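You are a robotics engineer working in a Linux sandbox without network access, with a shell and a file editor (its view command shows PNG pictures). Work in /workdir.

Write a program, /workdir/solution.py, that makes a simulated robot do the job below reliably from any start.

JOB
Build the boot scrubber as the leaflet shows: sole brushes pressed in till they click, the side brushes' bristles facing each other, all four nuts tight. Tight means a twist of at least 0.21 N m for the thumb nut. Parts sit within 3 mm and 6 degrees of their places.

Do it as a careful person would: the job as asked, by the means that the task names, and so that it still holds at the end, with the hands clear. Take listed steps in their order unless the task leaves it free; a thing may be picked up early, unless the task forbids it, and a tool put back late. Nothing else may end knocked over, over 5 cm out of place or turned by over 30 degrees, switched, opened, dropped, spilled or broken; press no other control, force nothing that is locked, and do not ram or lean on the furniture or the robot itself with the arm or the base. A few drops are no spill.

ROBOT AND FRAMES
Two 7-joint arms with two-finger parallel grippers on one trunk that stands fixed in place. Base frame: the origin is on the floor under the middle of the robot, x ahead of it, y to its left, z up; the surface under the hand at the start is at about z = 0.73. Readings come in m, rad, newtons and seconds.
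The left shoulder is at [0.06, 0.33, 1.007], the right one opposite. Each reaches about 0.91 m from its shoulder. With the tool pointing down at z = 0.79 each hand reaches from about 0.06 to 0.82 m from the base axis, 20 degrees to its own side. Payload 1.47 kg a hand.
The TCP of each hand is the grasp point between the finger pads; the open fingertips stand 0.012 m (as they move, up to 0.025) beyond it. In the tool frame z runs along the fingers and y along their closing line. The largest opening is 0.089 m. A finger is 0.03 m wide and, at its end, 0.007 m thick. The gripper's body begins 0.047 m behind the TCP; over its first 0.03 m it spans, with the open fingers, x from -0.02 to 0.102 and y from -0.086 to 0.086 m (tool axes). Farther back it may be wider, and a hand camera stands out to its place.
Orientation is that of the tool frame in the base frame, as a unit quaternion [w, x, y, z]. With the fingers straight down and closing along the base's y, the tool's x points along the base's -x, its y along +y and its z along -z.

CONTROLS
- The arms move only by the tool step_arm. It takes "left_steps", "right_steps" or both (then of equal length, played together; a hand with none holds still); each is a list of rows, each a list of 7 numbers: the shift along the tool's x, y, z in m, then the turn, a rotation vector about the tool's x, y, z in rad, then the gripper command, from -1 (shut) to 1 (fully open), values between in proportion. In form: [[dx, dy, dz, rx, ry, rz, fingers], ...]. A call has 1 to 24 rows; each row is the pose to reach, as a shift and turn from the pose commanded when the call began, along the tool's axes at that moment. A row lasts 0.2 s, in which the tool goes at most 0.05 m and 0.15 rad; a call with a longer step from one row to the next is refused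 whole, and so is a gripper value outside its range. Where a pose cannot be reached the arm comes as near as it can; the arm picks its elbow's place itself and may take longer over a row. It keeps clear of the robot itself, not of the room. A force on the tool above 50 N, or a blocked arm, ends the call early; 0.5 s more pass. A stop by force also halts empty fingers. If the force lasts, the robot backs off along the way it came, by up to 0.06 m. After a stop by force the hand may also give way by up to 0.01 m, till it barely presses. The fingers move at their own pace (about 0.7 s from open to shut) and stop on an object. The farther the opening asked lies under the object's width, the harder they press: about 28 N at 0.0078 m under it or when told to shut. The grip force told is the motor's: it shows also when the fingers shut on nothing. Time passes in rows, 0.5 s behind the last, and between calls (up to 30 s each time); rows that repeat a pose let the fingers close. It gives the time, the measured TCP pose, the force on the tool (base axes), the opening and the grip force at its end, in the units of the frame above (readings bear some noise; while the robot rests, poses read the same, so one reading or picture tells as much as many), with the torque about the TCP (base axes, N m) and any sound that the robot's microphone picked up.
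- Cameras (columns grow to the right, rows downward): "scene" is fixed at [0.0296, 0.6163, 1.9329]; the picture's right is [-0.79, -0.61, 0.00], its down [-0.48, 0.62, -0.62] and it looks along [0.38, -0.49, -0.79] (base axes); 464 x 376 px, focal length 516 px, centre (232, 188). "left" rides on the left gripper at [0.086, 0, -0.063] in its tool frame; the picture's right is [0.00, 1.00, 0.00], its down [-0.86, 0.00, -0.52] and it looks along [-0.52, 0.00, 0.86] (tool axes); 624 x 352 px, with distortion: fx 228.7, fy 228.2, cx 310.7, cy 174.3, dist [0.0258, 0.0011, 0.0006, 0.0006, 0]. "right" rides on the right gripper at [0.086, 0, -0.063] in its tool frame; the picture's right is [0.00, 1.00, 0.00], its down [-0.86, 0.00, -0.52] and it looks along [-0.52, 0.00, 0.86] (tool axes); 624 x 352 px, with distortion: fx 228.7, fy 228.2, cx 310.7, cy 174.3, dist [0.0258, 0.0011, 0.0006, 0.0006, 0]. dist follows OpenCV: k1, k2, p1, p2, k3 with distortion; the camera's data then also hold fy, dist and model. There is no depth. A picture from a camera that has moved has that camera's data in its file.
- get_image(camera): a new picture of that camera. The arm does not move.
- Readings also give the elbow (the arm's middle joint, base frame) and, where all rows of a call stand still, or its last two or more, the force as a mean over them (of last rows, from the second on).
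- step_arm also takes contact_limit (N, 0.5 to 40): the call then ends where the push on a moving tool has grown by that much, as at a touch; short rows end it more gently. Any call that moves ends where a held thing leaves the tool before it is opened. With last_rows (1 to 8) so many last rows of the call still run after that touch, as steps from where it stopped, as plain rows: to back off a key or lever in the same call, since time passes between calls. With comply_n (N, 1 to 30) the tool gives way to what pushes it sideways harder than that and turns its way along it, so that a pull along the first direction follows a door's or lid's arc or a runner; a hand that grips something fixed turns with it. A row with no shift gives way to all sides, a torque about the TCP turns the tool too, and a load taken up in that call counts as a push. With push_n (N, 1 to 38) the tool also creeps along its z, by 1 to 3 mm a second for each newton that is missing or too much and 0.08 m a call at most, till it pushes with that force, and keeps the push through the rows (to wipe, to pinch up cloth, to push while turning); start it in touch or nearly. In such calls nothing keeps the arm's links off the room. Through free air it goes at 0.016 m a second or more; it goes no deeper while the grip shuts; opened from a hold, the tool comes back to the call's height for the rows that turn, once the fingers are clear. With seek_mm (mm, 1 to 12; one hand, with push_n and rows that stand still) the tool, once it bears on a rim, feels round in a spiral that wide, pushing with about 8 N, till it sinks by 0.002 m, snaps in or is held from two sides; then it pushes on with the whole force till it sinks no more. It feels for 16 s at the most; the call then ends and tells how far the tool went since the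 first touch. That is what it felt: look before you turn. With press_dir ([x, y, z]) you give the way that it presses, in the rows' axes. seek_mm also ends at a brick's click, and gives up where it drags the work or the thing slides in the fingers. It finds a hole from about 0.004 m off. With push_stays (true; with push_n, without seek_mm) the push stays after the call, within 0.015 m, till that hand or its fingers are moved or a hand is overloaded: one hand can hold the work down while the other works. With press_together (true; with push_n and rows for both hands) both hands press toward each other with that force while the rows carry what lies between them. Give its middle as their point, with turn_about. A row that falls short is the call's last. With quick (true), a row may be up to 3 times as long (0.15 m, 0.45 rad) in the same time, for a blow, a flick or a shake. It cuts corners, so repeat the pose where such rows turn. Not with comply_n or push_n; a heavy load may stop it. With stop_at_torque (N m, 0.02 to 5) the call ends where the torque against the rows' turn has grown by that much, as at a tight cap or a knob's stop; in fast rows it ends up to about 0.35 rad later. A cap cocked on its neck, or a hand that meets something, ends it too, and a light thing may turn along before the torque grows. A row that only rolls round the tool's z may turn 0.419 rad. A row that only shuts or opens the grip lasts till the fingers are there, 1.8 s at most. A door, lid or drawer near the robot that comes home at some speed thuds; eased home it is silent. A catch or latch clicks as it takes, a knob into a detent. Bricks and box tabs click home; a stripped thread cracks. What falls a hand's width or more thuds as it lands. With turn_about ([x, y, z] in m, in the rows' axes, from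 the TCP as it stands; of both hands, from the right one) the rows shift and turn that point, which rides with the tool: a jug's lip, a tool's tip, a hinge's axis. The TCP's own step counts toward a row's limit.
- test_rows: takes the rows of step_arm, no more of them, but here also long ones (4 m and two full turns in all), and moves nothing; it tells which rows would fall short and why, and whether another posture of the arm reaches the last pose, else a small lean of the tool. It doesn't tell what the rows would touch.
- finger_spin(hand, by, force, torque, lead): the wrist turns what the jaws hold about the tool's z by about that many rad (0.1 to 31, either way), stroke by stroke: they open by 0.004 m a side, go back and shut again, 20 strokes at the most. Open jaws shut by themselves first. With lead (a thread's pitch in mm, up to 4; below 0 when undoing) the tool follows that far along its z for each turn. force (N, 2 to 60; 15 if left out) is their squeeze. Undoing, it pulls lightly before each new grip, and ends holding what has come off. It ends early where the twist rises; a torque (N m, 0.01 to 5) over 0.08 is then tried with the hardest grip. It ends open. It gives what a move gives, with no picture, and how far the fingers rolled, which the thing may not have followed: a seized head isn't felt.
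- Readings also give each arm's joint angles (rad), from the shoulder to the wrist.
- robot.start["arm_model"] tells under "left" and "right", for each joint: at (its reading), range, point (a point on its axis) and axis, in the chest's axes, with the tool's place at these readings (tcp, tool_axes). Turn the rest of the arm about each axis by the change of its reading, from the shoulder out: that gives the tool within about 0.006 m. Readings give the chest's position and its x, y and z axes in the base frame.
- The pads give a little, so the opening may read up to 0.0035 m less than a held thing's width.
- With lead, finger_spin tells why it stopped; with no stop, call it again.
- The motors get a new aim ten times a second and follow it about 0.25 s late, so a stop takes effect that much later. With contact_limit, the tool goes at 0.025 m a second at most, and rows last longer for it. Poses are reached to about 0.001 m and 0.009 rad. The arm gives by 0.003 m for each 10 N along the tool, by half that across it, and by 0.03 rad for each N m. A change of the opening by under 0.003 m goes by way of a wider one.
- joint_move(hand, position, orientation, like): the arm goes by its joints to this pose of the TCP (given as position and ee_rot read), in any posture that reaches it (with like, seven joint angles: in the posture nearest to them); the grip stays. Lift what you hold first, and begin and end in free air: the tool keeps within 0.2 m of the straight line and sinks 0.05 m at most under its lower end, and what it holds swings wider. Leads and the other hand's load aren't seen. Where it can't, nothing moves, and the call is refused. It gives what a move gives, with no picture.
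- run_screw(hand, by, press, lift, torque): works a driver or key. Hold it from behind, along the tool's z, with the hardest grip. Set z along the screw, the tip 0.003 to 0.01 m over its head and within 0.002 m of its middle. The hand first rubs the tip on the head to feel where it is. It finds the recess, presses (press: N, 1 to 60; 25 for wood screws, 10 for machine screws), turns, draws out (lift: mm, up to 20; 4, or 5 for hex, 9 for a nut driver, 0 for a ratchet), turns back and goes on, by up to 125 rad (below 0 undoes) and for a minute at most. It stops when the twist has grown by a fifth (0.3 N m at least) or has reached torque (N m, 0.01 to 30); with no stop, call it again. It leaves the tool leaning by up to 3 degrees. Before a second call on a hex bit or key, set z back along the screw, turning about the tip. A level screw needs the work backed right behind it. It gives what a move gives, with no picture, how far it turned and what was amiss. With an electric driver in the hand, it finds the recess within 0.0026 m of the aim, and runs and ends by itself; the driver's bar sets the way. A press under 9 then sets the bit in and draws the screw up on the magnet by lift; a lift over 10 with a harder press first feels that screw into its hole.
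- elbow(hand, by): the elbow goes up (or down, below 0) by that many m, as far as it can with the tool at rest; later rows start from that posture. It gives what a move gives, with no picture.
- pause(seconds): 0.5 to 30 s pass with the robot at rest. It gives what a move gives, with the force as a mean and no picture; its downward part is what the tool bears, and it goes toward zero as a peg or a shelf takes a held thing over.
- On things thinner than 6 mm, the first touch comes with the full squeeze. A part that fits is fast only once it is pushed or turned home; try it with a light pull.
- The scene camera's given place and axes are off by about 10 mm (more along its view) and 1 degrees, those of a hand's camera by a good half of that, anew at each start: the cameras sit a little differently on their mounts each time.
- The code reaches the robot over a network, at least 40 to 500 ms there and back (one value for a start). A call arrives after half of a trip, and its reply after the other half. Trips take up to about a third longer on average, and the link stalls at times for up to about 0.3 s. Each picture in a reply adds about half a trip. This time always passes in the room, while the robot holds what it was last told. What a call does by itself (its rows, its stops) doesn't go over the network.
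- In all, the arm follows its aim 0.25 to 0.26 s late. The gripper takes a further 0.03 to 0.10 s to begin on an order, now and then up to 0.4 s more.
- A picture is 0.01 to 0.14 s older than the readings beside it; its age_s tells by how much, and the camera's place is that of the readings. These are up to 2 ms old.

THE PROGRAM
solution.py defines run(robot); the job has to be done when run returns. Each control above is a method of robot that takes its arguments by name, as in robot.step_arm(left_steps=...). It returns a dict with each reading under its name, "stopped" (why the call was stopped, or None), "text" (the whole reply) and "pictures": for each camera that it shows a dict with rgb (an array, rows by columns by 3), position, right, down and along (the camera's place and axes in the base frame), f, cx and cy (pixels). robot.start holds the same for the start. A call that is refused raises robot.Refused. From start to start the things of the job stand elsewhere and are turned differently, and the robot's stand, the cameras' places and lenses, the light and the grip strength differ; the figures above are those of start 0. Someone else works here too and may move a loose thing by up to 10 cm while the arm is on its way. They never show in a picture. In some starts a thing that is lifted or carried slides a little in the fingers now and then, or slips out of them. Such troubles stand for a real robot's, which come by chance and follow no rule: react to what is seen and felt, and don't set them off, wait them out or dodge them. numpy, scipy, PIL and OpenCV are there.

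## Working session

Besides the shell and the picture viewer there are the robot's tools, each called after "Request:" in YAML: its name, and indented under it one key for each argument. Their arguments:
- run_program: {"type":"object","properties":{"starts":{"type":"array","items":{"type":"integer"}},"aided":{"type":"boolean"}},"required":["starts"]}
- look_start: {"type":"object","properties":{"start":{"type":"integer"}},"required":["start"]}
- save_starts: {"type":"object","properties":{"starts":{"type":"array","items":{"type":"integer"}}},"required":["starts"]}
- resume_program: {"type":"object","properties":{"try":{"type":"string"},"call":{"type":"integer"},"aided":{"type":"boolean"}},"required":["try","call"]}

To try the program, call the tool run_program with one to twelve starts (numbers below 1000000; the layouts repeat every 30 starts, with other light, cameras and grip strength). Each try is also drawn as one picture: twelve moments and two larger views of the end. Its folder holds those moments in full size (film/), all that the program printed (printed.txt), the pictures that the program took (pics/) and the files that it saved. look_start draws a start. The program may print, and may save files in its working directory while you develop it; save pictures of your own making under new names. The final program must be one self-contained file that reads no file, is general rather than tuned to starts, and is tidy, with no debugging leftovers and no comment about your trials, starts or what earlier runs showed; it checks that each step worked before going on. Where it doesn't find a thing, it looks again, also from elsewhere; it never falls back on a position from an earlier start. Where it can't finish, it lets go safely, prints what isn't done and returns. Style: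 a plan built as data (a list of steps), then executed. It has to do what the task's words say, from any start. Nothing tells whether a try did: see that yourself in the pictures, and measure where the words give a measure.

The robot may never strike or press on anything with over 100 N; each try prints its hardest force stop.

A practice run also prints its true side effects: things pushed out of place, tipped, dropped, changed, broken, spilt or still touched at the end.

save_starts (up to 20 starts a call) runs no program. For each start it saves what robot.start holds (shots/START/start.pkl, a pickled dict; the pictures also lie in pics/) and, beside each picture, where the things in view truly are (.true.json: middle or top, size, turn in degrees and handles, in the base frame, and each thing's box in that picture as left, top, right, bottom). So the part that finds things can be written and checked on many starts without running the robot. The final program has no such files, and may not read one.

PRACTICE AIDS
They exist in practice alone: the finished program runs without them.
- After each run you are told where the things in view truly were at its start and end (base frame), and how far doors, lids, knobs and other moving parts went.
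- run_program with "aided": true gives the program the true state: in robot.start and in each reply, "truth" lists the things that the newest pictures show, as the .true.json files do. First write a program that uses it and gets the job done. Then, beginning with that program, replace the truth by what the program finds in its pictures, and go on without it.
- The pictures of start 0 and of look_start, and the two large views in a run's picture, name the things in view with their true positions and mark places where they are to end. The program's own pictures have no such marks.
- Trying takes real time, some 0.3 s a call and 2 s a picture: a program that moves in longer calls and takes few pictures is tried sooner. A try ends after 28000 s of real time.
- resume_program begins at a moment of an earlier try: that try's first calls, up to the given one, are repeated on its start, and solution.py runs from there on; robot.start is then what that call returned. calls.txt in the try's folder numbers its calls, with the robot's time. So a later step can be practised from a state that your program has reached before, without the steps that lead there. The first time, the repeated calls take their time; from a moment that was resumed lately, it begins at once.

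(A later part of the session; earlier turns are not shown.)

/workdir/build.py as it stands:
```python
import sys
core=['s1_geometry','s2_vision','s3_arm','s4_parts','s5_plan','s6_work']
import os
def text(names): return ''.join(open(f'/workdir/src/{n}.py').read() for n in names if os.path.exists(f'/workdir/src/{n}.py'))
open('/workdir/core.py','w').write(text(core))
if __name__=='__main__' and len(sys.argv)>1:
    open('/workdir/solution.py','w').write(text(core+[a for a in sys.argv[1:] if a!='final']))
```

```bash
cd /workdir; sed -n 331,600p src/s6_work.py; cat src/dev_rec.py src/dev_drill.py src/dev_nospin.py; cat pl.py fake2.py
```

```text
        lag = (inverse(arm.pose) @ tool)[:3, 3] * [1, 0, 1]
        arm.held = Part(move.part.kind, pose(lag) @ inverse(move.grasp.tool))

    def take(self, move):
        """Looks closely at a part and grips it. Tells whether it did, or else the move must be chosen anew."""
        arm, kind = move.arm, move.part.kind
        outlook = move.hold @ move.grasp.tool @ pose(-LOOK_BACK * Z)
        self.travel(arm, self.raised(arm, outlook, HOVER))
        arm.opening = move.opening
        arm.line(outlook, settle=3)
        views, others = [self.look(arm)], self.clutter(without=move.part)
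        seen = Part(kind, move.hold).sought(views, NEARLY_THERE, others)
        if seen.score < 0.35:
            raise Setback(f'the {kind.name} is not where it was seen')
        if kind is BAR and seen.is_toppled:
            arm.line(seen.pose @ move.grasp.tool @ pose(-0.035 * Z), step=0.005, settle=2, touch=6)
            views.append(self.look(arm))
            seen = seen.sought(views, LYING_THERE, others)
            if is_reversed(seen, views):
                move.part.pose = seen.pose @ pose(2 * BAR.middle, turn(np.pi * Y))
                return False
        self.grab(move, seen.pose @ move.grasp.tool)
        self.loose.remove(move.part)
        return True

    def hand_over(self, giver, move):
        """Passes the part to the other arm, whose move this is."""
        self.bring(giver, move.hold, 0.0)
        tool, taker = giver.pose @ giver.held.pose @ move.grasp.tool, move.arm
        taker.grip(move.opening)
        self.swing(taker, tool @ pose(-LOOK_BACK * Z))
        self.grab(move, tool)
        self.let_go(giver)
        giver.line(giver.aim @ pose(-LOOK_BACK * Z), step=0.01)
        self.park(giver)

    def regard(self, arm):
        """Takes a picture to see whether the part has slid in the fingers, and returns it."""
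        view, kind = self.look(arm), arm.held.kind
        stiffness = stiffness_of(IN_HAND, view.tool[:3, :3])
        frame, score, evidence = max(
            (fit([view], kind.close_edges, shifted(view.tool @ arm.held.pose, -slide * Z), kind.middle, stiffness,
                 (0.003, 0.002, 0.0015, 0.001), kind.solids) for slide in np.arange(-0.005, SLIDE + 0.001, 0.005)),
            key=lambda result: result[1])
        if not arm.holds_squarely() or (score < 0.25 and evidence > 10):
            raise Setback(f'the {kind.name} sits askew in the fingers')
        shift = carry(inverse(view.tool) @ frame, kind.middle) - arm.held.middle
        if abs(shift[2]) > 0.0035 and score > 0.4 and kind not in (SOLE, BAR):  # those show their depth too poorly
            arm.held = Part(kind, shifted(arm.held.pose, shift * [1, 0, 1]), score)
        return view

    def bring(self, arm, goal, height):
        """Carries the held part to some height over a goal."""
        self.ferry(arm, arm.tool_for(goal, height))
        arm.line(arm.tool_for(goal, height), step=0.004, settle=1, touch=3)
        if arm.is_empty():
            raise Setback(f'the {arm.held.kind.name} is no longer in the fingers')

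    def part_with(self, arm):
        self.astray.append(Part(arm.held.kind, arm.pose @ arm.held.pose))
        arm.held = None

    def let_go(self, arm):
        arm.grip(max(arm.move.grasp.width, arm.gap) + 0.0065)
        arm.aim = arm.pose.copy()
        self.part_with(arm)

    def set_aside(self, arm, place, goal):
        self.bring(arm, goal, HEADROOM)
        arm.sink(HEADROOM + 3 * SLIDE)
        self.let_go(arm)
        self.loose.append(Part(place.kind, place.pose, 1.0))
        self.rise(arm)

    def click_in(self, arm, step, goal):
        """Lowers a sole brush and presses it into its pocket. Tells whether it clicked."""
        for reach in (3, 3, 5):
            arm.sink(arm.height_over(goal) + 0.008)
            if not arm.has_clicked():
                arm.press(20, seek=reach)
            if not arm.has_clicked() and arm.height_over(goal) < step.past:
                arm.press(28)
            if arm.has_clicked():
                return True
            arm.line(shifted(arm.aim, 0.003 * Z), step=0.003)
        return False

    def slide_in(self, arm, step, goal):
        """Lowers a part, the robot feeling round for the way wherever it catches. Tells whether it went in."""
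        for reach in (3, 3, 3, 5):
            arm.sink(arm.height_over(goal) + 0.008)
            if step.kind is NUT or arm.height_over(goal) > step.past:
                arm.press(5 if step.kind.is_round else 3, seek=reach)
            if arm.height_over(goal) + step.proud < step.past:
                if arm.height_over(goal) > 0.001 and step.kind is not NUT:
                    arm.press(8)
                return True
            arm.line(shifted(arm.aim, 0.002 * Z), step=0.003)
        return False

    def insert(self, arm, step, goal):
        goal, above = inverse(self.station) @ goal, step.rise - step.proud + HEADROOM
        self.bring(arm, self.station @ goal, above)
        arm.sounds -= CLICKS
        for _ in range(2):
            self.follow_station([self.regard(arm)])
            arm.line(arm.tool_for(self.station @ goal, above), step=0.002, touch=3)
            arm.line(arm.exact(arm.tool_for(self.station @ goal, above - 0.005)), step=0.0015, touch=3)
            if (self.click_in if step.kind is SOLE else self.slide_in)(arm, step, self.station @ goal):
                return self.let_go(arm)
            arm.line(shifted(arm.aim, (above - arm.height_over(self.station @ goal)) * Z), step=0.004, settle=1)
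        raise Setback(f'the {step.kind.name} does not go in')

    def on_seat(self, step, views):
        """How far above its seat the pictures show the step's part, or None if it is not there."""
        kind, seat = step.kind, self.station @ step.seat
        if not views:
            return None
        frame, score, _ = max(
            (fit(views, np.array(BAR_TOP) if kind is BAR else kind.edges, shifted(seat, height * Z), kind.middle,
                 ON_SEAT, (0.003, 0.002, 0.0015), kind.solids, self.clutter())
             for height in np.arange(0, 1.6 * step.proud + 0.001, 0.004)), key=lambda result: result[1])
        x, y, height = carry(frame, kind.middle) - carry(seat, kind.middle)
        is_there = np.hypot(x, y) < 0.003 and angle(frame[:3, 2], Z) < 0.1 and abs(height) < 0.0025 + 1.6 * step.proud
        return height if is_there and score > {BAR: 0.65, NUT: 0.28}.get(kind, 0.42) else None

    def check(self, step, arm):
        """Looks at a fitted part; at a bar from all round, since edge on it hides whether one end is up."""
        self.rise(arm)
        views = self.circle(arm, carry(self.station, step.seat[:3, 3] / 2)) if step.kind is BAR else [self.look(arm)]
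        if self.on_seat(step, views) is None:
            raise Setback(f'the {step.kind.name} is not seen in its place')

    def tighten(self, step, arm=None):
        """Runs a nut down its stud and tightens it, starting from any arm unless one is there."""
        seat, grasp = self.station @ step.seat, GRASPS[NUT][0]
        if arm is None:
            arm, frame = self.planner().handiest(Part(NUT, seat), grasp)
            self.travel(arm, shifted(frame @ grasp.tool, LOOK_BACK * Z))
            arm.grip(grasp.width + 0.016)
        is_tight = False
        for _ in range(8):
            height = self.on_seat(step, [self.look(arm)])
            if height is None:
                raise Setback('the thumb nut is not on its stud')
            if is_tight and height < 0.0015:
                return self.rise(arm)
            facing = downward(heading(-arm.pose[:, 0]))
            arm.opening = grasp.width + 0.012
            arm.line(arm.exact(pose(carry(seat, grasp.tool[:3, 3] + max(height, 0) * Z), facing)), step=0.004, settle=1)
            is_tight = 'twist' in arm.call('finger_spin', hand=arm.name, by=16, torque=TWIST, lead=THREAD_PITCH)
            arm.aim, arm.opening = arm.pose.copy(), arm.gap
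        raise Setback('the thumb nut does not run down')

    @contextlib.contextmanager
    def trying(self, tool, arm):
        """Remembers a pose of the tool at which something went wrong, so that the next try differs."""
        self.shunned.append((arm, tool))
        yield
        self.shunned.pop()

    def fetch(self, step):
        """Chooses a move toward a step and takes its part."""
        for _ in range(3):
            self.free_hands()
            move = self.planner().choose(step)
            with self.trying(move.hold @ move.grasp.tool, move.arm):
                if self.take(move):
                    return move
        raise Setback(f'it is not clear which way round the {step.kind.name} lies')

    def advance(self, step):
        """Makes the next move toward a step. Tells whether that completes it."""
        move = self.fetch(step)
        if move.onward:
            self.hand_over(move.arm, move.onward)
            move = move.onward
        with self.trying(move.goal @ move.grasp.tool, move.arm):
            if not move.is_final:
                self.set_aside(move.arm, move.place, move.goal)
                return False
            self.insert(move.arm, step, move.goal)
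        (self.tighten if step.kind is NUT else self.check)(step, move.arm)
        return True

    def free_hands(self):
        """Brings both hands up, after setting aside what they still hold."""
        for arm in self.arms:
            if arm.held and arm.is_empty():
                self.part_with(arm)
            if not arm.held:
                self.rise(arm)
        for arm in self.arms:
            if arm.held:
                self.park(next(other for other in self.arms if other is not arm))
                self.set_aside(arm, *self.planner().shelter(arm))

    def take_stock(self, step):
        """Looks everything over. Tells whether the step is complete after all."""
        self.free_hands()
        for _ in range(2):
            views = self.survey()
            is_there = self.on_seat(step, best_views(views, carry(self.station, step.seat[:3, 3]), 4)) is not None
            self.find_loose(views, self.done + [step] * is_there)
            if all(part.kind is not step.kind for part in self.astray):
                break
        if is_there and step.kind is NUT:
            self.tighten(step)
        return is_there

    def press_home(self, step):
        """Presses on a sole brush in its pocket with shut fingers."""
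        arm, frame = self.planner().handiest(Part(SOLE, self.station @ step.seat), PRESS)
        self.travel(arm, self.raised(arm, frame @ PRESS.tool, HOVER))
        arm.grip(0)
        arm.line(frame @ PRESS.tool, step=0.005, touch=6)
        arm.sink(0.012)
        arm.press(25)
        self.rise(arm)

    def secure_soles(self, step):
        """Presses the sole brushes again if one did not click, or if a catch was heard to let go."""
        if any('pop' in arm.sounds for arm in self.arms) or (
                step.kind is SOLE and not any(arm.has_clicked() for arm in self.arms)):
            for fitted in self.done + [step]:
                if fitted.kind is SOLE:
                    self.press_home(fitted)
        for arm in self.arms:
            arm.sounds.clear()

    def carry_out(self, step):
        is_known = True
        for _ in range(ROUNDS):
            try:
                if (self.advance if is_known else self.take_stock)(step):
                    self.secure_soles(step)
                    self.done.append(step)
                    return self.account(self.done)
                is_known = not is_known
            except Setback as setback:
                print(f'Setback with the {step.text}: {setback}.')
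                is_known = False
        raise Setback(f'the {step.text} failed again and again')

    def leave(self):
        """Takes both hands out of the way, after putting down what they hold."""
        for _ in range(3):
            with contextlib.suppress(Setback):
                self.free_hands()
        for arm in self.arms:
            with contextlib.suppress(Setback):
                if arm.held:
                    arm.sink(arm.pose[2, 3] - TABLE)
                    self.let_go(arm)
                    self.rise(arm)
                self.park(arm)


def run(robot):
    job = Job(robot)
    try:
        job.begin()
        for step in PLAN:
            job.carry_out(step)
    except Setback as setback:
        print(f'Stopped: {setback}.')
    job.leave()
    missing = [step.text for step in PLAN if step not in job.done]
    print('Not done: ' + '; '.join(missing) + '.' if missing else 'The boot scrubber is built.')


# ---- development only: records all calls
import pickle, time, traceback
np.set_printoptions(suppress=True, linewidth=200, precision=4)
CAP = 3200
class Rec:
    def __init__(s, robot):
        s.r = robot; s.start = robot.start; s.Refused = robot.Refused; s.log = []; s.t0 = time.time(); s.clock = 0; s.n = 0
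        s.add('start', {}, robot.start)
    def add(s, name, kw, rep):
        rep = dict(rep); pics = {}; rep['aim'] = s.__dict__.get('aim')
        for k, p in (rep.get('pictures') or {}).items():
            p = dict(p); p['rgb'] = cv2.imencode('.png', np.asarray(p['rgb']))[1]; pics[k] = p
        rep['pictures'] = pics; s.log.append((name, kw, rep, time.time() - s.t0)); s.clock = rep.get('clock', s.clock)
    def note(s, *a): s.log.append(('note', a, {}, time.time() - s.t0))
    def save(s):
        good = []
        for e in s.log:
            try: pickle.dumps(e); good.append(e)
            except Exception: print('unpicklable', e[0], str(e[1])[:40])
        pickle.dump(good, open('rec.pkl', 'wb'))
    def __getattr__(s, name):
        def f(**kw):
            s.n += 1
            if s.clock > CAP: raise RuntimeError('cap')
            try: rep = getattr(s.r, name)(**kw)
            except s.Refused as e:
                s.log.append((name, kw, {'refused': str(e), 'pictures': {}}, time.time() - s.t0)); raise
            s.add(name, kw, rep); return rep
        return f
def plain(x):
    if isinstance(x, Part): return ('part', x.kind.name, x.pose, x.score)
    if isinstance(x, Step): return ('step', PLAN.index(x))
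    if isinstance(x, Arm): return x.name
    if isinstance(x, Move): return ('move', x.arm.name, plain(x.part), x.hold, x.grasp.tool, x.opening, x.goal, x.is_final, x.cost, plain(x.onward))
    if isinstance(x, View): return 'view'
    if isinstance(x, Kind): return x.name
    if isinstance(x, (list, tuple)): return [plain(y) for y in x]
    return x if x is None or isinstance(x, (np.ndarray, np.generic, int, float, str)) else type(x).__name__
def state(j):
    return dict(station=j.station, leaflet=j.leaflet.frames, done=[PLAN.index(x) for x in j.done], loose=plain(j.loose), astray=plain(j.astray), clock=j.robot.clock, n=j.robot.n,
                arms=[dict(mount=a.mount, bias=a.bias, gain=a.gain, held=plain(a.held), pose=a.pose, aim=a.aim, gap=a.gap, click=a.has_clicked()) for a in j.arms])
def traced(cls, name):
    f = getattr(cls, name)
    def g(self, *a, **k):
        self.robot.note('>' + name, plain(a), state(self))
        try: r = f(self, *a, **k)
        except Setback as e:
            self.robot.note('!' + name, str(e), state(self)); raise
        self.robot.note('<' + name, plain(r), state(self)); return r
    setattr(cls, name, g)
for _n in 'find_station find_loose follow_station survey circle tour'.split(): traced(Bench, _n)
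for _n in 'take hand_over bring regard set_aside click_in slide_in press_home insert on_seat tighten take_stock carry_out'.split(): traced(Job, _n)
_rows = Arm.rows
def rows(self, targets, **o):
    self.robot.aim = targets[-1]; return _rows(self, targets, **o)
Arm.rows = rows
_run = run
def run(robot):
    rec = Rec(robot)
    try: _run(rec)
    except Exception: print(traceback.format_exc()[-300:] if rec.clock <= CAP else 'CAP')
    finally: rec.save(); print('clock', rec.clock, 'wall', round(time.time() - rec.t0))


# ---- development only: lets parts fall on the way, to practise picking them up again
CAP = 2600
_follow, _carry_out = Arm.follow, Job.carry_out
drill = dict(left=0, rng=None)
def follow(self, targets, touch):
    if drill['left'] > 0 and len(targets) > 8:
        drill['left'] -= 1
        k = int(drill['rng'].integers(2, len(targets)))
        if not _follow(self, targets[:k], touch): return False
        if self.held.kind is BAR:
            self.line(self.aim @ spin(drill['rng'].choice([-.25, .25]) * X), touch=8); targets, k = [self.aim], 0
        self.opening = min(OPEN, self.gap + 0.035); self.rows(targets[k:k + 4]); self.aim = self.pose.copy()
        self.gap = 0.0
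        print('drop', self.held.kind.name, 'call', self.robot.n)
        raise Setback('dropped')
    return _follow(self, targets, touch)
Arm.follow = follow
def _run(robot):
    job = Job(robot); job.begin(); rng = drill['rng'] = np.random.default_rng(int(job.station[0, 3] * 1e6))
    drops = [rng.choice([3, 4]), rng.choice([5, 6, 7, 8]), rng.choice([9, 10]), rng.choice([11, 12]), rng.choice([6, 9, 10, 13])]
    for i, step in enumerate(PLAN):
        drill['left'] = drops.count(i)
        try: job.carry_out(step)
        except Setback as e:
            print('FAILED', i, 'call', robot.n); break
    print('done', len(job.done))
    job.leave()
def _nospin(self, step, arm=None):
    if arm:
        self.on_seat(step, [self.look(arm)]); self.rise(arm)
Job.tighten = _nospin
"""planner states from records"""
from rep import *
import sys,os
def states(run):
    f=f'states/{run}.pkl'
    if not os.path.exists(f):
        os.makedirs('states',exist_ok=True)
        log=pickle.load(open(f'runs/{run.replace("_","_start")}/rec.pkl','rb')); n=0; out=[]; truth=None
        for name,kw,rep,t in log:
            if name=='note': out.append((n,kw[0],kw[1],kw[2]))
            elif name!='start': n+=1
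        s=dict(log[0][2]); s['pictures']={}; pickle.dump((s,out),open(f,'wb'))
    return pickle.load(open(f,'rb'))
def job_at(run,n,name='>take'):
    s,out=states(run)
    class R: start=s
    j=Job(R); e=[e for e in out if e[0]>=n and e[1]==name][0]; st=e[3]
    j.station=st['station']; j.leaflet=Solids(st['leaflet'],LEAFLET.halves,[False]); j.done=[PLAN[i] for i in st['done']]; j.loose=[unpart(p) for p in st['loose']]; j.astray=[unpart(p) for p in st['astray']]
    return j,e
def why(P,arm,tool,width,obst,away):
    st=[arm.chain.stretch(f) for f in (tool,shifted(tool,away))]; shut=carry(tool,finger_skin(width)); body=carry(tool,HAND_SKIN); op=carry(tool,finger_skin(width+.006))
    return 'stretch %.3f %.3f floor %.1f body %.1f shut %.1f open %.1f away %.1f solve %s'%(*st,1e3*clearance(P.floors,np.r_[shut,body]),1e3*clearance(obst,body),1e3*clearance(obst,shut),1e3*clearance(obst,op),1e3*clearance(obst,body+away),[arm.chain.solve(f,.12) is not None for f in (tool,shifted(tool,away))])
"""fake run on the perceived initial states"""
from fake import *
import fake,glob,pl
def layout(run):
    j,e=pl.job_at(run,0,'<find_station'); return j.station,j.loose,j.leaflet
if __name__=='__main__':
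    runs={}
    for f in sorted(glob.glob('runs/0[12]*/rec.pkl')):
        if int(f[5:8])>=13: r=f[5:-8].replace('start',''); runs[int(r[4:])%30]=r
    if sys.argv[1]=='0': print('missing',sorted(set(range(30))-set(runs)))
    for n,r in sorted(runs.items())[int(sys.argv[1])::2]:
        fake.layout=lambda n,seed:layout(r)
        print(trial(n,0).summary.replace('0.','.'),flush=True)
```

```bash
cd /workdir; export OMP_NUM_THREADS=1 OPENBLAS_NUM_THREADS=1; sed -i "s/st\['astray'\]/st.get('astray',[])/" pl.py; ls runs | tail -60 | tr '\n' ' '; for d in runs/01[2-9]*; do echo $d $(tail -n 2 $d/printed.txt | tr '\n' ' ' | cut -c1-120); done; df -h . | tail -1; du -sh runs
```

```text
010_start18 010_start19 010_start20 010_start21 010_start22 010_start23 011_start11 011_start13 011_start14 011_start15 011_start16 011_start18 011_start19 011_start21 011_start23 011_start25 011_start28 011_start6 012_start0 012_start14 013_start13 013_start15 013_start16 013_start23 013_start32 013_start34 013_start40 013_start52 013_start55 013_start57 013_start59 013_start6 014_start0 014_start2 014_start22 014_start27 015_start60 015_start62 015_start65 015_start68 015_start71 015_start74 015_start77 015_start80 015_start82 015_start84 015_start86 015_start89 019_start100 019_start104 019_start107 019_start112 019_start114 019_start123 019_start125 019_start139 019_start146 019_start150 019_start158 019_start71 runs/012_start0 bar the fingers did not close on the mud bar clock 510.2 wall 741
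runs/012_start14 False clock 665.5 wall 922
runs/013_start13 The boot scrubber is built. clock 1284.8 wall 2425
runs/013_start15 Not done: sole brush in the middle pocket; mud bar in the near slot; mud bar in the far slot; sleeve on the far left stu
runs/013_start16 The boot scrubber is built. clock 1657.8 wall 2874
runs/013_start23 The boot scrubber is built. clock 1731.1 wall 3175
runs/013_start32 The boot scrubber is built. clock 1155.9 wall 2367
runs/013_start34 The boot scrubber is built. clock 1393.8 wall 2702
runs/013_start40 The boot scrubber is built. clock 1416.6 wall 2719
runs/013_start52 The boot scrubber is built. clock 1302.8 wall 2648
runs/013_start55 Not done: mud bar in the far slot; sleeve on the far left stud; sleeve on the near left stud; sleeve on the far right st
runs/013_start57 The boot scrubber is built. clock 1676.2 wall 3271
runs/013_start59 The boot scrubber is built. clock 2003.2 wall 3802
runs/013_start6 The boot scrubber is built. clock 2297.7 wall 3721
runs/014_start0 side M1 OK 26s s49.1 m32.9(4N 0.08) s30.8 m13.2(4N 0.15) s12.2 m-5.9(3N 0.12) s-5.5 tilt [0] clock 601.4 wall 1051
runs/014_start2 side M1 OK 36s s54.2 m38.9(3N 0.08) s38.6 m33.6(2N 0.13) s27.0 m14.7(4N 0.14) s11.1 m0.1(4N 0.13) s-1.3 tilt [1] clock
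runs/014_start22 side M1 OK 23s s39.0 m28.9(2N 0.08) s15.4 m-7.7(3N 0.08) s-5.9 tilt [0] clock 590.5 wall 923
runs/014_start27 side M1 OK 15s s-1.8 tilt [0] clock 1178.6 wall 2410
runs/015_start60 FAILED 2 call 432 clock 1108.2 wall 2703
runs/015_start62 FAILED 2 call 471 clock 1243.0 wall 2510
runs/015_start65 CAP clock 1770.0 wall 3983
runs/015_start68 CAP clock 1750.4 wall 4118
runs/015_start71 clock 109.2 wall 178
runs/015_start74 CAP clock 1750.9 wall 4321
runs/015_start77 CAP clock 1754.9 wall 4432
runs/015_start80 FAILED 2 call 441 clock 1028.3 wall 2043
runs/015_start82 CAP clock 1751.4 wall 3732
runs/015_start84 CAP clock 1752.0 wall 4713
runs/015_start86 CAP clock 1751.1 wall 3836
runs/015_start89 FAILED 2 call 625 clock 1598.8 wall 4634
runs/019_start100 done 4 clock 1281.4 wall 905
runs/019_start104 done 10 clock 2580.3 wall 2597
runs/019_start107 done 15 clock 1981.6 wall 1490
runs/019_start112 done 4 clock 1069.9 wall 794
runs/019_start114 done 14 clock 2402.7 wall 1670
runs/019_start123 done 15 clock 1653.3 wall 1222
runs/019_start125 done 15 clock 1688.4 wall 1151
runs/019_start139 done 15 clock 1462.6 wall 1038
runs/019_start146 done 15 clock 1729.4 wall 1276
runs/019_start150 done 10 clock 1929.5 wall 1749
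runs/019_start158 done 4 clock 1321.2 wall 1021
runs/019_start71 CAP clock 2601.8 wall 1877
/dev/vda        252G  5.7G   76G   7% /
2.7G	runs
```

```bash
cd /workdir; export OMP_NUM_THREADS=1 OPENBLAS_NUM_THREADS=1; sed -i 's/^CAP = 3200/CAP = 3800/' src/dev_rec.py; cp -r src src_v6; python build.py dev_rec && python -c "import solution" && (nohup sh -c 'python fake2.py 0 > f0.txt 2>&1; python fake2.py 1 > f1.txt 2>&1' >/dev/null 2>&1 &) ; sleep 45; cat f0.txt
```

```text
missing [1, 6, 7, 9, 12, 18, 21, 25, 28, 29]
0/0 soL.6 soL.6 soL.1 muR.2 muR.6 slL.5 slL.5 slR.5 slL.5 siR.2 siR1.5>siR.5 thL.0 thL.0 thR.0 thR.0  sw53 el14 15s
3/0 soL.6 soL.6 soL.1 muR.2 muR1.0 slL.5 slL.5 slL.9 slL.5 siR.5 siR.9 thL.0 thL.0 thR.1 thL.7>thL.0  sw52 el12 13s
5/0 soL.6 soL.6 soL.4 muR.2 muR.2 slL.6 slL.5 slR.5 slL.5 siR.2 siR.2 thR.0 thR.3 thR.3 thL1.0>thL.0 {'elbow-.4'} sw53 el13 16s
```

Request:
run_program:
  starts: [1020,1021,1026,1027,1029,1031,1032,1038,1041,1045,1048,1049]

```text
start 1020: the program ran to its end; ended at 1944 s after 530 calls; force stops 0; side effects: none; picture: runs/020_start1020/film.png
truly, at the start (base frame, m): spacer sleeve middle [0.369, 0.091, 0.764], turned -116.0 degrees; spacer sleeve middle [0.36, 0.04, 0.764], turned 126.0 degrees; spacer sleeve middle [0.7, 0.249, 0.764], turned 79.0 degrees; spacer sleeve middle [0.581, 0.184, 0.764], turned 35.0 degrees; side brush middle [0.598, -0.285, 0.762], turned 0.0 degrees; mud bar middle [0.46, -0.305, 0.766], turned -90.0 degrees; side brush middle [0.748, -0.34, 0.755], turned 173.0 degrees; mud bar middle [0.53, -0.305, 0.766], turned -90.0 degrees; sole brush middle [0.48, 0.275, 0.762], turned -90.0 degrees; sole brush middle [0.565, 0.275, 0.762], turned -90.0 degrees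; sole brush middle [0.65, 0.275, 0.762], turned -90.0 degrees; thumb nut middle [0.394, -0.468, 0.738], turned 166.0 degrees; thumb nut middle [0.466, -0.165, 0.75], turned -122.0 degrees; thumb nut middle [0.415, -0.191, 0.75], turned 0.0 degrees; thumb nut middle [0.407, -0.35, 0.75], turned 51.0 degrees; boot scrubber base middle [0.565, -0.005, 0.796], turned -90.0 degrees
truly, at the end (base frame, m): spacer sleeve middle [0.5, 0.087, 0.774], turned -174.0 degrees; spacer sleeve middle [0.63, 0.087, 0.774], turned 5.0 degrees; spacer sleeve middle [0.5, -0.097, 0.774], turned -177.0 degrees; side brush middle [0.565, 0.075, 0.817], turned -90.0 degrees; mud bar middle [0.445, -0.004, 0.776], turned -90.0 degrees; side brush middle [0.565, -0.085, 0.817], turned 90.0 degrees; mud bar middle [0.685, -0.005, 0.776], turned -90.0 degrees; sole brush middle [0.503, -0.005, 0.772], turned 90.0 degrees; sole brush middle [0.627, -0.005, 0.772], turned 90.0 degrees; sole brush middle [0.565, -0.005, 0.772], turned 90.0 degrees; thumb nut middle [0.5, -0.097, 0.845], turned 12.0 degrees; thumb nut middle [0.5, 0.087, 0.845], turned 85.0 degrees; thumb nut middle [0.63, 0.087, 0.845], turned 121.0 degrees; thumb nut middle [0.63, -0.097, 0.845], turned 101.0 degrees
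Setback with the thumb nut tight on the near right stud: the part slipped from the right hand.
The boot scrubber is built.
clock 1943.9 wall 1625

start 1021: the program ran to its end; ended at 1961 s after 617 calls; force stops 0; side effects: none; picture: runs/020_start1021/film.png
truly, at the start (base frame, m): spacer sleeve middle [0.62, 0.219, 0.764], turned -127.0 degrees; spacer sleeve middle [0.29, 0.161, 0.752], turned 142.0 degrees; spacer sleeve middle [0.378, 0.222, 0.764], turned 50.0 degrees; spacer sleeve middle [0.35, 0.162, 0.764], turned -31.0 degrees; side brush middle [0.548, -0.235, 0.762], turned 0.0 degrees; mud bar middle [0.41, -0.255, 0.766], turned -90.0 degrees; side brush middle [0.702, -0.278, 0.758], turned 73.0 degrees; mud bar middle [0.48, -0.255, 0.766], turned -90.0 degrees; sole brush middle [0.43, 0.325, 0.762], turned -90.0 degrees; sole brush middle [0.515, 0.325, 0.762], turned -90.0 degrees; sole brush middle [0.6, 0.325, 0.762], turned -90.0 degrees; thumb nut middle [0.376, -0.298, 0.75], turned 89.0 degrees; thumb nut middle [0.285, -0.341, 0.738], turned -57.0 degrees; thumb nut middle [0.404, -0.36, 0.75], turned 26.0 degrees; thumb nut middle [0.32, -0.152, 0.75], turned -32.0 degrees; boot scrubber base middle [0.515, 0.045, 0.796], turned -90.0 degrees
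truly, at the end (base frame, m): spacer sleeve middle [0.58, -0.047, 0.774], turned 112.0 degrees; spacer sleeve middle [0.45, -0.047, 0.774], turned -157.0 degrees; spacer sleeve middle [0.58, 0.138, 0.774], turned -8.0 degrees; spacer sleeve middle [0.449, 0.137, 0.774], turned -38.0 degrees; side brush middle [0.515, 0.126, 0.817], turned -90.0 degrees; mud bar middle [0.395, 0.045, 0.776], turned -90.0 degrees; side brush middle [0.515, -0.035, 0.817], turned 90.0 degrees; mud bar middle [0.635, 0.046, 0.776], turned 90.0 degrees; sole brush middle [0.515, 0.045, 0.772], turned 90.0 degrees; sole brush middle [0.453, 0.045, 0.772], turned 90.0 degrees; sole brush middle [0.577, 0.045, 0.772], turned 90.0 degrees; thumb nut middle [0.45, 0.137, 0.845], turned -31.0 degrees; thumb nut middle [0.45, -0.047, 0.845], turned 117.0 degrees; thumb nut middle [0.58, -0.047, 0.845], turned 14.0 degrees; thumb nut middle [0.58, 0.137, 0.845], turned 137.0 degrees
Setback with the sole brush in the middle pocket: the fingers did not close on the sole brush.
Setback with the mud bar in the far slot: the part slipped from the right hand.
Setback with the left side brush on its studs: the part slipped from the right hand.
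Setback with the thumb nut tight on the near left stud: the part slipped from the right hand.
The boot scrubber is built.
clock 1961.2 wall 1525

start 1026: the program ran to its end; ended at 2367 s after 762 calls; force stops 0; side effects: none; picture: runs/020_start1026/film.png
truly, at the start (base frame, m): spacer sleeve middle [0.377, 0.13, 0.764], turned 62.0 degrees; spacer sleeve middle [0.34, 0.09, 0.764], turned -72.0 degrees; spacer sleeve middle [0.421, 0.129, 0.764], turned -172.0 degrees; spacer sleeve middle [0.43, 0.064, 0.764], turned -43.0 degrees; side brush middle [0.475, -0.396, 0.762], turned -1.0 degrees; mud bar middle [0.36, -0.405, 0.766], turned -90.0 degrees; side brush middle [0.603, -0.431, 0.762], turned -159.0 degrees; mud bar middle [0.43, -0.405, 0.766], turned -90.0 degrees; sole brush middle [0.256, -0.081, 0.762], turned -92.0 degrees; sole brush middle [0.465, 0.175, 0.762], turned -90.0 degrees; sole brush middle [0.55, 0.175, 0.762], turned -90.0 degrees; thumb nut middle [0.259, -0.231, 0.75], turned -78.0 degrees; thumb nut middle [0.348, -0.261, 0.75], turned -149.0 degrees; thumb nut middle [0.345, -0.575, 0.738], turned -36.0 degrees; thumb nut middle [0.274, -0.424, 0.75], turned -116.0 degrees; boot scrubber base middle [0.465, -0.105, 0.796], turned -90.0 degrees
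truly, at the end (base frame, m): spacer sleeve middle [0.529, -0.013, 0.774], turned -26.0 degrees; spacer sleeve middle [0.4, -0.013, 0.774], turned -84.0 degrees; side brush middle [0.464, -0.025, 0.817], turned -90.0 degrees; mud bar middle [0.344, -0.105, 0.776], turned -90.0 degrees; side brush middle [0.465, -0.185, 0.817], turned 90.0 degrees; mud bar middle [0.585, -0.105, 0.776], turned -90.0 degrees; sole brush middle [0.527, -0.105, 0.772], turned 90.0 degrees; sole brush middle [0.465, -0.105, 0.772], turned -90.0 degrees; sole brush middle [0.403, -0.105, 0.772], turned 90.0 degrees; thumb nut middle [0.4, -0.197, 0.845], turned 178.0 degrees; thumb nut middle [0.53, -0.013, 0.845], turned 3.0 degrees; thumb nut middle [0.4, -0.013, 0.845], turned -83.0 degrees; thumb nut middle [0.53, -0.197, 0.845], turned -124.0 degrees
Setback with the sole brush in the far pocket: the part slipped from the left hand.
Setback with the sole brush in the far pocket: the sole brush is not where it was seen.
Setback with the sole brush in the near pocket: the sole brush does not go in.
Setback with the sole brush in the near pocket: the part slipped from the left hand.
Setback with the thumb nut tight on the near left stud: the part slipped from the right hand.
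The boot scrubber is built.
clock 2366.6 wall 1955

start 1027: the program ran to its end; ended at 1750 s after 426 calls; force stops 0; side effects: none; picture: runs/020_start1027/film.png
truly, at the start (base frame, m): spacer sleeve middle [0.361, 0.119, 0.764], turned -114.0 degrees; spacer sleeve middle [0.34, 0.342, 0.752], turned 165.0 degrees; spacer sleeve middle [0.451, 0.212, 0.764], turned 144.0 degrees; spacer sleeve middle [0.354, 0.197, 0.764], turned -58.0 degrees; side brush middle [0.598, -0.235, 0.762], turned 0.0 degrees; mud bar middle [0.46, -0.255, 0.766], turned -90.0 degrees; side brush middle [0.754, -0.294, 0.758], turned -86.0 degrees; mud bar middle [0.53, -0.255, 0.766], turned -90.0 degrees; sole brush middle [0.48, 0.325, 0.762], turned -90.0 degrees; sole brush middle [0.565, 0.325, 0.762], turned -90.0 degrees; sole brush middle [0.65, 0.325, 0.762], turned -90.0 degrees; thumb nut middle [0.387, 0.022, 0.75], turned 117.0 degrees; thumb nut middle [0.53, -0.114, 0.75], turned -158.0 degrees; thumb nut middle [0.394, -0.208, 0.75], turned -15.0 degrees; thumb nut middle [0.668, -0.187, 0.75], turned -39.0 degrees; boot scrubber base middle [0.565, 0.045, 0.796], turned -90.0 degrees
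truly, at the end (base frame, m): spacer sleeve middle [0.63, -0.047, 0.774], turned 37.0 degrees; spacer sleeve middle [0.63, 0.137, 0.774], turned 79.0 degrees; spacer sleeve middle [0.5, -0.047, 0.774], turned 62.0 degrees; side brush middle [0.566, 0.125, 0.817], turned -90.0 degrees; mud bar middle [0.445, 0.045, 0.776], turned -90.0 degrees; side brush middle [0.565, -0.035, 0.817], turned 90.0 degrees; mud bar middle [0.685, 0.045, 0.776], turned 90.0 degrees; sole brush middle [0.565, 0.045, 0.772], turned 90.0 degrees; sole brush middle [0.503, 0.045, 0.772], turned 90.0 degrees; sole brush middle [0.627, 0.045, 0.772], turned 90.0 degrees; thumb nut middle [0.5, -0.047, 0.845], turned 134.0 degrees; thumb nut middle [0.5, 0.137, 0.845], turned 16.0 degrees; thumb nut middle [0.63, 0.137, 0.845], turned 133.0 degrees; thumb nut middle [0.63, -0.047, 0.845], turned -78.0 degrees
The boot scrubber is built.
clock 1749.4 wall 1309

start 1029: the program ran to its end; ended at 1829 s after 469 calls; force stops 0; side effects: none; picture: runs/020_start1029/film.png
truly, at the start (base frame, m): spacer sleeve middle [0.339, 0.13, 0.752], turned 64.0 degrees; spacer sleeve middle [0.671, 0.022, 0.764], turned -137.0 degrees; spacer sleeve middle [0.389, -0.142, 0.764], turned 130.0 degrees; spacer sleeve middle [0.362, -0.004, 0.764], turned 15.0 degrees; side brush middle [0.598, -0.435, 0.762], turned 0.0 degrees; mud bar middle [0.46, -0.455, 0.766], turned -90.0 degrees; side brush middle [0.688, -0.405, 0.762], turned -178.0 degrees; mud bar middle [0.53, -0.455, 0.766], turned -90.0 degrees; sole brush middle [0.464, 0.042, 0.762], turned 91.0 degrees; sole brush middle [0.565, 0.125, 0.762], turned -90.0 degrees; sole brush middle [0.65, 0.125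, 0.762], turned -90.0 degrees; thumb nut middle [0.437, -0.323, 0.75], turned 148.0 degrees; thumb nut middle [0.335, -0.186, 0.738], turned -26.0 degrees; thumb nut middle [0.537, -0.329, 0.75], turned 74.0 degrees; thumb nut middle [0.389, -0.408, 0.75], turned -155.0 degrees; boot scrubber base middle [0.565, -0.155, 0.796], turned -90.0 degrees
truly, at the end (base frame, m): spacer sleeve middle [0.5, -0.063, 0.774], turned 62.0 degrees; spacer sleeve middle [0.5, -0.247, 0.774], turned 39.0 degrees; spacer sleeve middle [0.63, -0.062, 0.774], turned 10.0 degrees; side brush middle [0.565, -0.075, 0.817], turned -90.0 degrees; mud bar middle [0.445, -0.154, 0.776], turned -90.0 degrees; side brush middle [0.565, -0.235, 0.817], turned 90.0 degrees; mud bar middle [0.685, -0.154, 0.776], turned -90.0 degrees; sole brush middle [0.503, -0.155, 0.772], turned -90.0 degrees; sole brush middle [0.627, -0.155, 0.772], turned 90.0 degrees; sole brush middle [0.565, -0.155, 0.772], turned 90.0 degrees; thumb nut middle [0.5, -0.063, 0.845], turned -27.0 degrees; thumb nut middle [0.5, -0.247, 0.845], turned -2.0 degrees; thumb nut middle [0.63, -0.247, 0.845], turned 62.0 degrees; thumb nut middle [0.63, -0.063, 0.845], turned -11.0 degrees
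The boot scrubber is built.
clock 1828.7 wall 1382

start 1031: the program ran to its end; ended at 1845 s after 543 calls; force stops 0; side effects: none; picture: runs/020_start1031/film.png
truly, at the start (base frame, m): spacer sleeve middle [0.309, 0.184, 0.764], turned 5.0 degrees; spacer sleeve middle [0.441, 0.097, 0.764], turned 134.0 degrees; spacer sleeve middle [0.335, 0.138, 0.764], turned 90.0 degrees; spacer sleeve middle [0.38, 0.089, 0.764], turned -166.0 degrees; side brush middle [0.276, -0.093, 0.762], turned -174.0 degrees; mud bar middle [0.36, -0.355, 0.766], turned -90.0 degrees; side brush middle [0.629, -0.394, 0.76], turned 131.0 degrees; mud bar middle [0.43, -0.355, 0.766], turned -90.0 degrees; sole brush middle [0.38, 0.225, 0.762], turned -90.0 degrees; sole brush middle [0.465, 0.225, 0.762], turned -90.0 degrees; sole brush middle [0.55, 0.225, 0.762], turned -90.0 degrees; thumb nut middle [0.485, -0.377, 0.75], turned 18.0 degrees; thumb nut middle [0.406, -0.251, 0.75], turned 82.0 degrees; thumb nut middle [0.469, -0.448, 0.75], turned -157.0 degrees; thumb nut middle [0.314, -0.234, 0.75], turned -177.0 degrees; boot scrubber base middle [0.465, -0.055, 0.796], turned -90.0 degrees
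truly, at the end (base frame, m): spacer sleeve middle [0.53, 0.037, 0.774], turned -54.0 degrees; spacer sleeve middle [0.399, 0.037, 0.774], turned -176.0 degrees; side brush middle [0.465, -0.135, 0.817], turned 90.0 degrees; mud bar middle [0.345, -0.056, 0.776], turned -90.0 degrees; side brush middle [0.465, 0.025, 0.817], turned -90.0 degrees; mud bar middle [0.585, -0.054, 0.776], turned -90.0 degrees; sole brush middle [0.403, -0.055, 0.772], turned -90.0 degrees; sole brush middle [0.465, -0.055, 0.772], turned 90.0 degrees; sole brush middle [0.527, -0.055, 0.772], turned 90.0 degrees; thumb nut middle [0.4, 0.037, 0.845], turned -116.0 degrees; thumb nut middle [0.53, 0.037, 0.845], turned -50.0 degrees
Setback with the sole brush in the near pocket: the sole brush met something on its way and may have slid.
Setback with the sleeve on the near right stud: the part slipped from the left hand.
Setback with the right side brush on its studs: the side brush met something on its way and may have slid.
The boot scrubber is built.
clock 1845.2 wall 1481

start 1032: the program ran to its end; ended at 1874 s after 481 calls; force stops 0; side effects: none; picture: runs/020_start1032/film.png
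truly, at the start (base frame, m): spacer sleeve middle [0.37, 0.121, 0.764], turned -78.0 degrees; spacer sleeve middle [0.561, 0.129, 0.764], turned -163.0 degrees; spacer sleeve middle [0.6, 0.126, 0.764], turned 13.0 degrees; spacer sleeve middle [0.336, 0.342, 0.752], turned -133.0 degrees; side brush middle [0.598, -0.335, 0.762], turned 0.0 degrees; mud bar middle [0.46, -0.355, 0.766], turned -90.0 degrees; side brush middle [0.728, -0.383, 0.759], turned -25.0 degrees; mud bar middle [0.53, -0.355, 0.766], turned -90.0 degrees; sole brush middle [0.48, 0.225, 0.762], turned -90.0 degrees; sole brush middle [0.565, 0.225, 0.762], turned -90.0 degrees; sole brush middle [0.65, 0.225, 0.762], turned -90.0 degrees; thumb nut middle [0.416, -0.465, 0.75], turned 10.0 degrees; thumb nut middle [0.461, -0.519, 0.738], turned 112.0 degrees; thumb nut middle [0.372, -0.13, 0.75], turned -124.0 degrees; thumb nut middle [0.393, -0.351, 0.75], turned 97.0 degrees; blue work board middle [0.53, -0.055, 0.743], turned -90.0 degrees
truly, at the end (base frame, m): spacer sleeve middle [0.63, 0.037, 0.774], turned -143.0 degrees; spacer sleeve middle [0.63, -0.147, 0.774], turned -13.0 degrees; spacer sleeve middle [0.5, -0.147, 0.774], turned 173.0 degrees; spacer sleeve middle [0.5, 0.038, 0.774], turned -128.0 degrees; side brush middle [0.566, 0.026, 0.817], turned -90.0 degrees; mud bar middle [0.445, -0.055, 0.776], turned -90.0 degrees; side brush middle [0.566, -0.135, 0.817], turned 90.0 degrees; mud bar middle [0.685, -0.054, 0.776], turned -90.0 degrees; sole brush middle [0.627, -0.055, 0.772], turned 90.0 degrees; sole brush middle [0.503, -0.055, 0.772], turned 90.0 degrees; sole brush middle [0.565, -0.055, 0.772], turned 90.0 degrees; thumb nut middle [0.5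, -0.147, 0.845], turned -25.0 degrees; thumb nut middle [0.5, 0.037, 0.845], turned -75.0 degrees; thumb nut middle [0.63, 0.037, 0.845], turned 43.0 degrees; thumb nut middle [0.63, -0.147, 0.845], turned 119.0 degrees
The boot scrubber is built.
clock 1873.8 wall 1499

start 1038: the program ran to its end; ended at 1804 s after 473 calls; force stops 0; side effects: none; picture: runs/020_start1038/film.png
truly, at the start (base frame, m): spacer sleeve middle [0.282, 0.22, 0.752], turned 106.0 degrees; spacer sleeve middle [0.405, 0.051, 0.764], turned -103.0 degrees; spacer sleeve middle [0.313, 0.067, 0.764], turned -161.0 degrees; spacer sleeve middle [0.51, 0.046, 0.764], turned 52.0 degrees; side brush middle [0.548, -0.385, 0.762], turned 0.0 degrees; mud bar middle [0.41, -0.405, 0.766], turned -90.0 degrees; side brush middle [0.634, -0.385, 0.762], turned 0.0 degrees; mud bar middle [0.48, -0.405, 0.766], turned -90.0 degrees; sole brush middle [0.43, 0.175, 0.762], turned -90.0 degrees; sole brush middle [0.515, 0.175, 0.762], turned -90.0 degrees; sole brush middle [0.6, 0.175, 0.762], turned -90.0 degrees; thumb nut middle [0.337, -0.278, 0.75], turned -2.0 degrees; thumb nut middle [0.289, -0.381, 0.74], turned 9.0 degrees; thumb nut middle [0.386, -0.584, 0.738], turned -56.0 degrees; thumb nut middle [0.33, -0.204, 0.75], turned -44.0 degrees; boot scrubber base middle [0.515, -0.105, 0.796], turned -90.0 degrees
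truly, at the end (base frame, m): spacer sleeve middle [0.45, -0.197, 0.774], turned -138.0 degrees; spacer sleeve middle [0.58, -0.197, 0.774], turned -8.0 degrees; spacer sleeve middle [0.58, -0.013, 0.774], turned 23.0 degrees; side brush middle [0.515, -0.025, 0.817], turned -90.0 degrees; mud bar middle [0.395, -0.105, 0.776], turned -90.0 degrees; side brush middle [0.515, -0.185, 0.817], turned 90.0 degrees; mud bar middle [0.634, -0.104, 0.776], turned -90.0 degrees; sole brush middle [0.515, -0.105, 0.772], turned 90.0 degrees; sole brush middle [0.577, -0.105, 0.772], turned 90.0 degrees; sole brush middle [0.453, -0.105, 0.772], turned 90.0 degrees; thumb nut middle [0.58, -0.013, 0.845], turned 171.0 degrees; thumb nut middle [0.45, -0.197, 0.845], turned -135.0 degrees; thumb nut middle [0.58, -0.197, 0.845], turned -68.0 degrees; thumb nut middle [0.45, -0.013, 0.845], turned -167.0 degrees
The boot scrubber is built.
clock 1803.5 wall 1373

start 1041: the program ran to its end; ended at 1826 s after 535 calls; force stops 0; side effects: none; picture: runs/020_start1041/film.png
truly, at the start (base frame, m): spacer sleeve middle [0.276, -0.076, 0.764], turned 156.0 degrees; spacer sleeve middle [0.274, 0.019, 0.764], turned 69.0 degrees; spacer sleeve middle [0.378, 0.184, 0.764], turned -20.0 degrees; spacer sleeve middle [0.263, 0.073, 0.764], turned 147.0 degrees; side brush middle [0.518, -0.264, 0.762], turned -172.0 degrees; mud bar middle [0.36, -0.305, 0.766], turned -90.0 degrees; side brush middle [0.665, -0.336, 0.757], turned 121.0 degrees; mud bar middle [0.43, -0.305, 0.766], turned -90.0 degrees; sole brush middle [0.38, 0.275, 0.762], turned -90.0 degrees; sole brush middle [0.465, 0.275, 0.762], turned -90.0 degrees; sole brush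 middle [0.535, 0.202, 0.762], turned 96.0 degrees; thumb nut middle [0.322, -0.378, 0.75], turned 34.0 degrees; thumb nut middle [0.396, -0.284, 0.75], turned -76.0 degrees; thumb nut middle [0.251, -0.48, 0.738], turned 9.0 degrees; thumb nut middle [0.415, -0.175, 0.75], turned -155.0 degrees; boot scrubber base middle [0.465, -0.005, 0.796], turned -90.0 degrees
truly, at the end (base frame, m): spacer sleeve middle [0.53, 0.087, 0.774], turned -3.0 degrees; spacer sleeve middle [0.4, 0.087, 0.774], turned -20.0 degrees; side brush middle [0.464, 0.075, 0.817], turned -90.0 degrees; mud bar middle [0.584, -0.005, 0.776], turned -90.0 degrees; side brush middle [0.464, -0.085, 0.817], turned 90.0 degrees; mud bar middle [0.345, -0.004, 0.776], turned -90.0 degrees; sole brush middle [0.527, -0.005, 0.772], turned 90.0 degrees; sole brush middle [0.465, -0.005, 0.772], turned 90.0 degrees; sole brush middle [0.403, -0.005, 0.772], turned -90.0 degrees; thumb nut middle [0.53, -0.097, 0.845], turned -31.0 degrees; thumb nut middle [0.53, 0.087, 0.845], turned 40.0 degrees; thumb nut middle [0.4, -0.097, 0.845], turned -112.0 degrees; thumb nut middle [0.4, 0.087, 0.845], turned 50.0 degrees
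Setback with the sole brush in the middle pocket: the sole brush is not seen in its place.
Setback with the thumb nut tight on the far right stud: the part slipped from the right hand.
The boot scrubber is built.
clock 1826.4 wall 1449

start 1045: the program ran to its end; ended at 1856 s after 559 calls; force stops 0; side effects: none; picture: runs/020_start1045/film.png
truly, at the start (base frame, m): spacer sleeve middle [0.387, 0.444, 0.752], turned 40.0 degrees; spacer sleeve middle [0.551, 0.146, 0.764], turned -70.0 degrees; spacer sleeve middle [0.421, 0.238, 0.764], turned 22.0 degrees; spacer sleeve middle [0.387, 0.091, 0.752], turned -159.0 degrees; side brush middle [0.648, -0.285, 0.762], turned 0.0 degrees; mud bar middle [0.51, -0.305, 0.766], turned -90.0 degrees; side brush middle [0.787, -0.287, 0.759], turned -68.0 degrees; mud bar middle [0.58, -0.305, 0.766], turned -90.0 degrees; sole brush middle [0.53, 0.275, 0.762], turned -90.0 degrees; sole brush middle [0.615, 0.275, 0.762], turned -90.0 degrees; sole brush middle [0.7, 0.275, 0.762], turned -90.0 degrees; thumb nut middle [0.388, -0.243, 0.74], turned 126.0 degrees; thumb nut middle [0.605, -0.416, 0.75], turned -108.0 degrees; thumb nut middle [0.496, -0.195, 0.75], turned 38.0 degrees; thumb nut middle [0.415, -0.385, 0.75], turned 67.0 degrees; blue work board middle [0.58, -0.005, 0.743], turned -90.0 degrees
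truly, at the end (base frame, m): spacer sleeve middle [0.68, 0.088, 0.774], turned -19.0 degrees; spacer sleeve middle [0.55, 0.087, 0.774], turned -72.0 degrees; spacer sleeve middle [0.549, -0.097, 0.774], turned 141.0 degrees; spacer sleeve middle [0.68, -0.097, 0.774], turned -9.0 degrees; side brush middle [0.615, -0.085, 0.817], turned 90.0 degrees; mud bar middle [0.494, -0.005, 0.776], turned -90.0 degrees; side brush middle [0.615, 0.075, 0.817], turned -90.0 degrees; mud bar middle [0.735, -0.004, 0.776], turned 90.0 degrees; sole brush middle [0.553, -0.005, 0.772], turned 90.0 degrees; sole brush middle [0.677, -0.005, 0.772], turned 90.0 degrees; sole brush middle [0.615, -0.005, 0.772], turned 90.0 degrees; thumb nut middle [0.55, -0.097, 0.845], turned 123.0 degrees; thumb nut middle [0.68, -0.097, 0.845], turned -120.0 degrees; thumb nut middle [0.68, 0.087, 0.845], turned 145.0 degrees
Setback with the sole brush in the near pocket: the sole brush is not where it was seen.
The boot scrubber is built.
clock 1855.6 wall 1412

start 1048: the program ran to its end; ended at 1771 s after 514 calls; force stops 0; side effects: none; picture: runs/020_start1048/film.png
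truly, at the start (base frame, m): spacer sleeve middle [0.44, 0.089, 0.764], turned -175.0 degrees; spacer sleeve middle [0.385, 0.132, 0.764], turned 75.0 degrees; spacer sleeve middle [0.305, 0.196, 0.764], turned -2.0 degrees; spacer sleeve middle [0.337, 0.106, 0.764], turned 116.0 degrees; side brush middle [0.548, -0.335, 0.762], turned 0.0 degrees; mud bar middle [0.41, -0.355, 0.766], turned -90.0 degrees; side brush middle [0.691, -0.411, 0.759], turned 81.0 degrees; mud bar middle [0.48, -0.355, 0.766], turned -90.0 degrees; sole brush middle [0.43, 0.225, 0.762], turned -90.0 degrees; sole brush middle [0.515, 0.225, 0.762], turned -90.0 degrees; sole brush middle [0.6, 0.225, 0.762], turned -90.0 degrees; thumb nut middle [0.321, -0.065, 0.75], turned 51.0 degrees; thumb nut middle [0.308, -0.312, 0.75], turned 92.0 degrees; thumb nut middle [0.285, -0.427, 0.744], turned 94.0 degrees; thumb nut middle [0.457, -0.223, 0.75], turned 149.0 degrees; boot scrubber base middle [0.515, -0.055, 0.796], turned -90.0 degrees
truly, at the end (base frame, m): spacer sleeve middle [0.45, -0.148, 0.774], turned -54.0 degrees; spacer sleeve middle [0.45, 0.037, 0.774], turned 74.0 degrees; spacer sleeve middle [0.58, -0.147, 0.774], turned -134.0 degrees; spacer sleeve middle [0.58, 0.038, 0.774], turned 55.0 degrees; side brush middle [0.516, 0.025, 0.817], turned -90.0 degrees; mud bar middle [0.395, -0.055, 0.776], turned -90.0 degrees; side brush middle [0.516, -0.135, 0.817], turned 90.0 degrees; mud bar middle [0.635, -0.054, 0.776], turned -90.0 degrees; sole brush middle [0.453, -0.055, 0.772], turned 90.0 degrees; sole brush middle [0.577, -0.055, 0.772], turned 90.0 degrees; sole brush middle [0.515, -0.055, 0.772], turned 90.0 degrees; thumb nut middle [0.45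, 0.037, 0.845], turned -48.0 degrees; thumb nut middle [0.58, -0.147, 0.845], turned 102.0 degrees; thumb nut middle [0.45, -0.147, 0.845], turned -78.0 degrees; thumb nut middle [0.58, 0.037, 0.845], turned -73.0 degrees
Setback with the sleeve on the far right stud: the part slipped from the right hand.
The boot scrubber is built.
clock 1770.8 wall 1419

start 1049: the program ran to its end; ended at 2363 s after 658 calls; force stops 0; side effects: none; picture: runs/020_start1049/film.png
truly, at the start (base frame, m): spacer sleeve middle [0.287, 0.096, 0.752], turned 111.0 degrees; spacer sleeve middle [0.517, 0.186, 0.764], turned 175.0 degrees; spacer sleeve middle [0.282, 0.404, 0.752], turned -174.0 degrees; spacer sleeve middle [0.427, 0.162, 0.764], turned -62.0 degrees; side brush middle [0.548, -0.285, 0.762], turned 0.0 degrees; mud bar middle [0.41, -0.305, 0.766], turned -90.0 degrees; side brush middle [0.631, -0.312, 0.762], turned -6.0 degrees; mud bar middle [0.48, -0.305, 0.766], turned -90.0 degrees; sole brush middle [0.43, 0.275, 0.762], turned -90.0 degrees; sole brush middle [0.515, 0.275, 0.762], turned -90.0 degrees; sole brush middle [0.6, 0.275, 0.762], turned -90.0 degrees; thumb nut middle [0.403, -0.195, 0.75], turned -98.0 degrees; thumb nut middle [0.326, -0.13, 0.75], turned 117.0 degrees; thumb nut middle [0.28, -0.417, 0.738], turned 114.0 degrees; thumb nut middle [0.285, -0.253, 0.744], turned 61.0 degrees; boot scrubber base middle [0.515, -0.005, 0.796], turned -90.0 degrees
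truly, at the end (base frame, m): spacer sleeve middle [0.58, -0.097, 0.774], turned 25.0 degrees; spacer sleeve middle [0.45, -0.097, 0.774], turned -98.0 degrees; spacer sleeve middle [0.579, 0.088, 0.774], turned -144.0 degrees; side brush middle [0.514, 0.076, 0.817], turned -90.0 degrees; mud bar middle [0.394, -0.005, 0.776], turned -90.0 degrees; side brush middle [0.516, -0.085, 0.817], turned 90.0 degrees; mud bar middle [0.635, -0.004, 0.776], turned -90.0 degrees; sole brush middle [0.515, -0.004, 0.772], turned 90.0 degrees; sole brush middle [0.453, -0.005, 0.772], turned 90.0 degrees; sole brush middle [0.577, -0.004, 0.772], turned 90.0 degrees; thumb nut middle [0.45, 0.087, 0.845], turned 72.0 degrees; thumb nut middle [0.58, 0.088, 0.845], turned -93.0 degrees; thumb nut middle [0.58, -0.096, 0.845], turned 14.0 degrees; thumb nut middle [0.45, -0.097, 0.845], turned 33.0 degrees
Setback with the left side brush on its studs: the side brush does not go in.
Setback with the left side brush on its studs: the side brush met something on its way and may have slid.
The boot scrubber is built.
clock 2362.4 wall 1804
```

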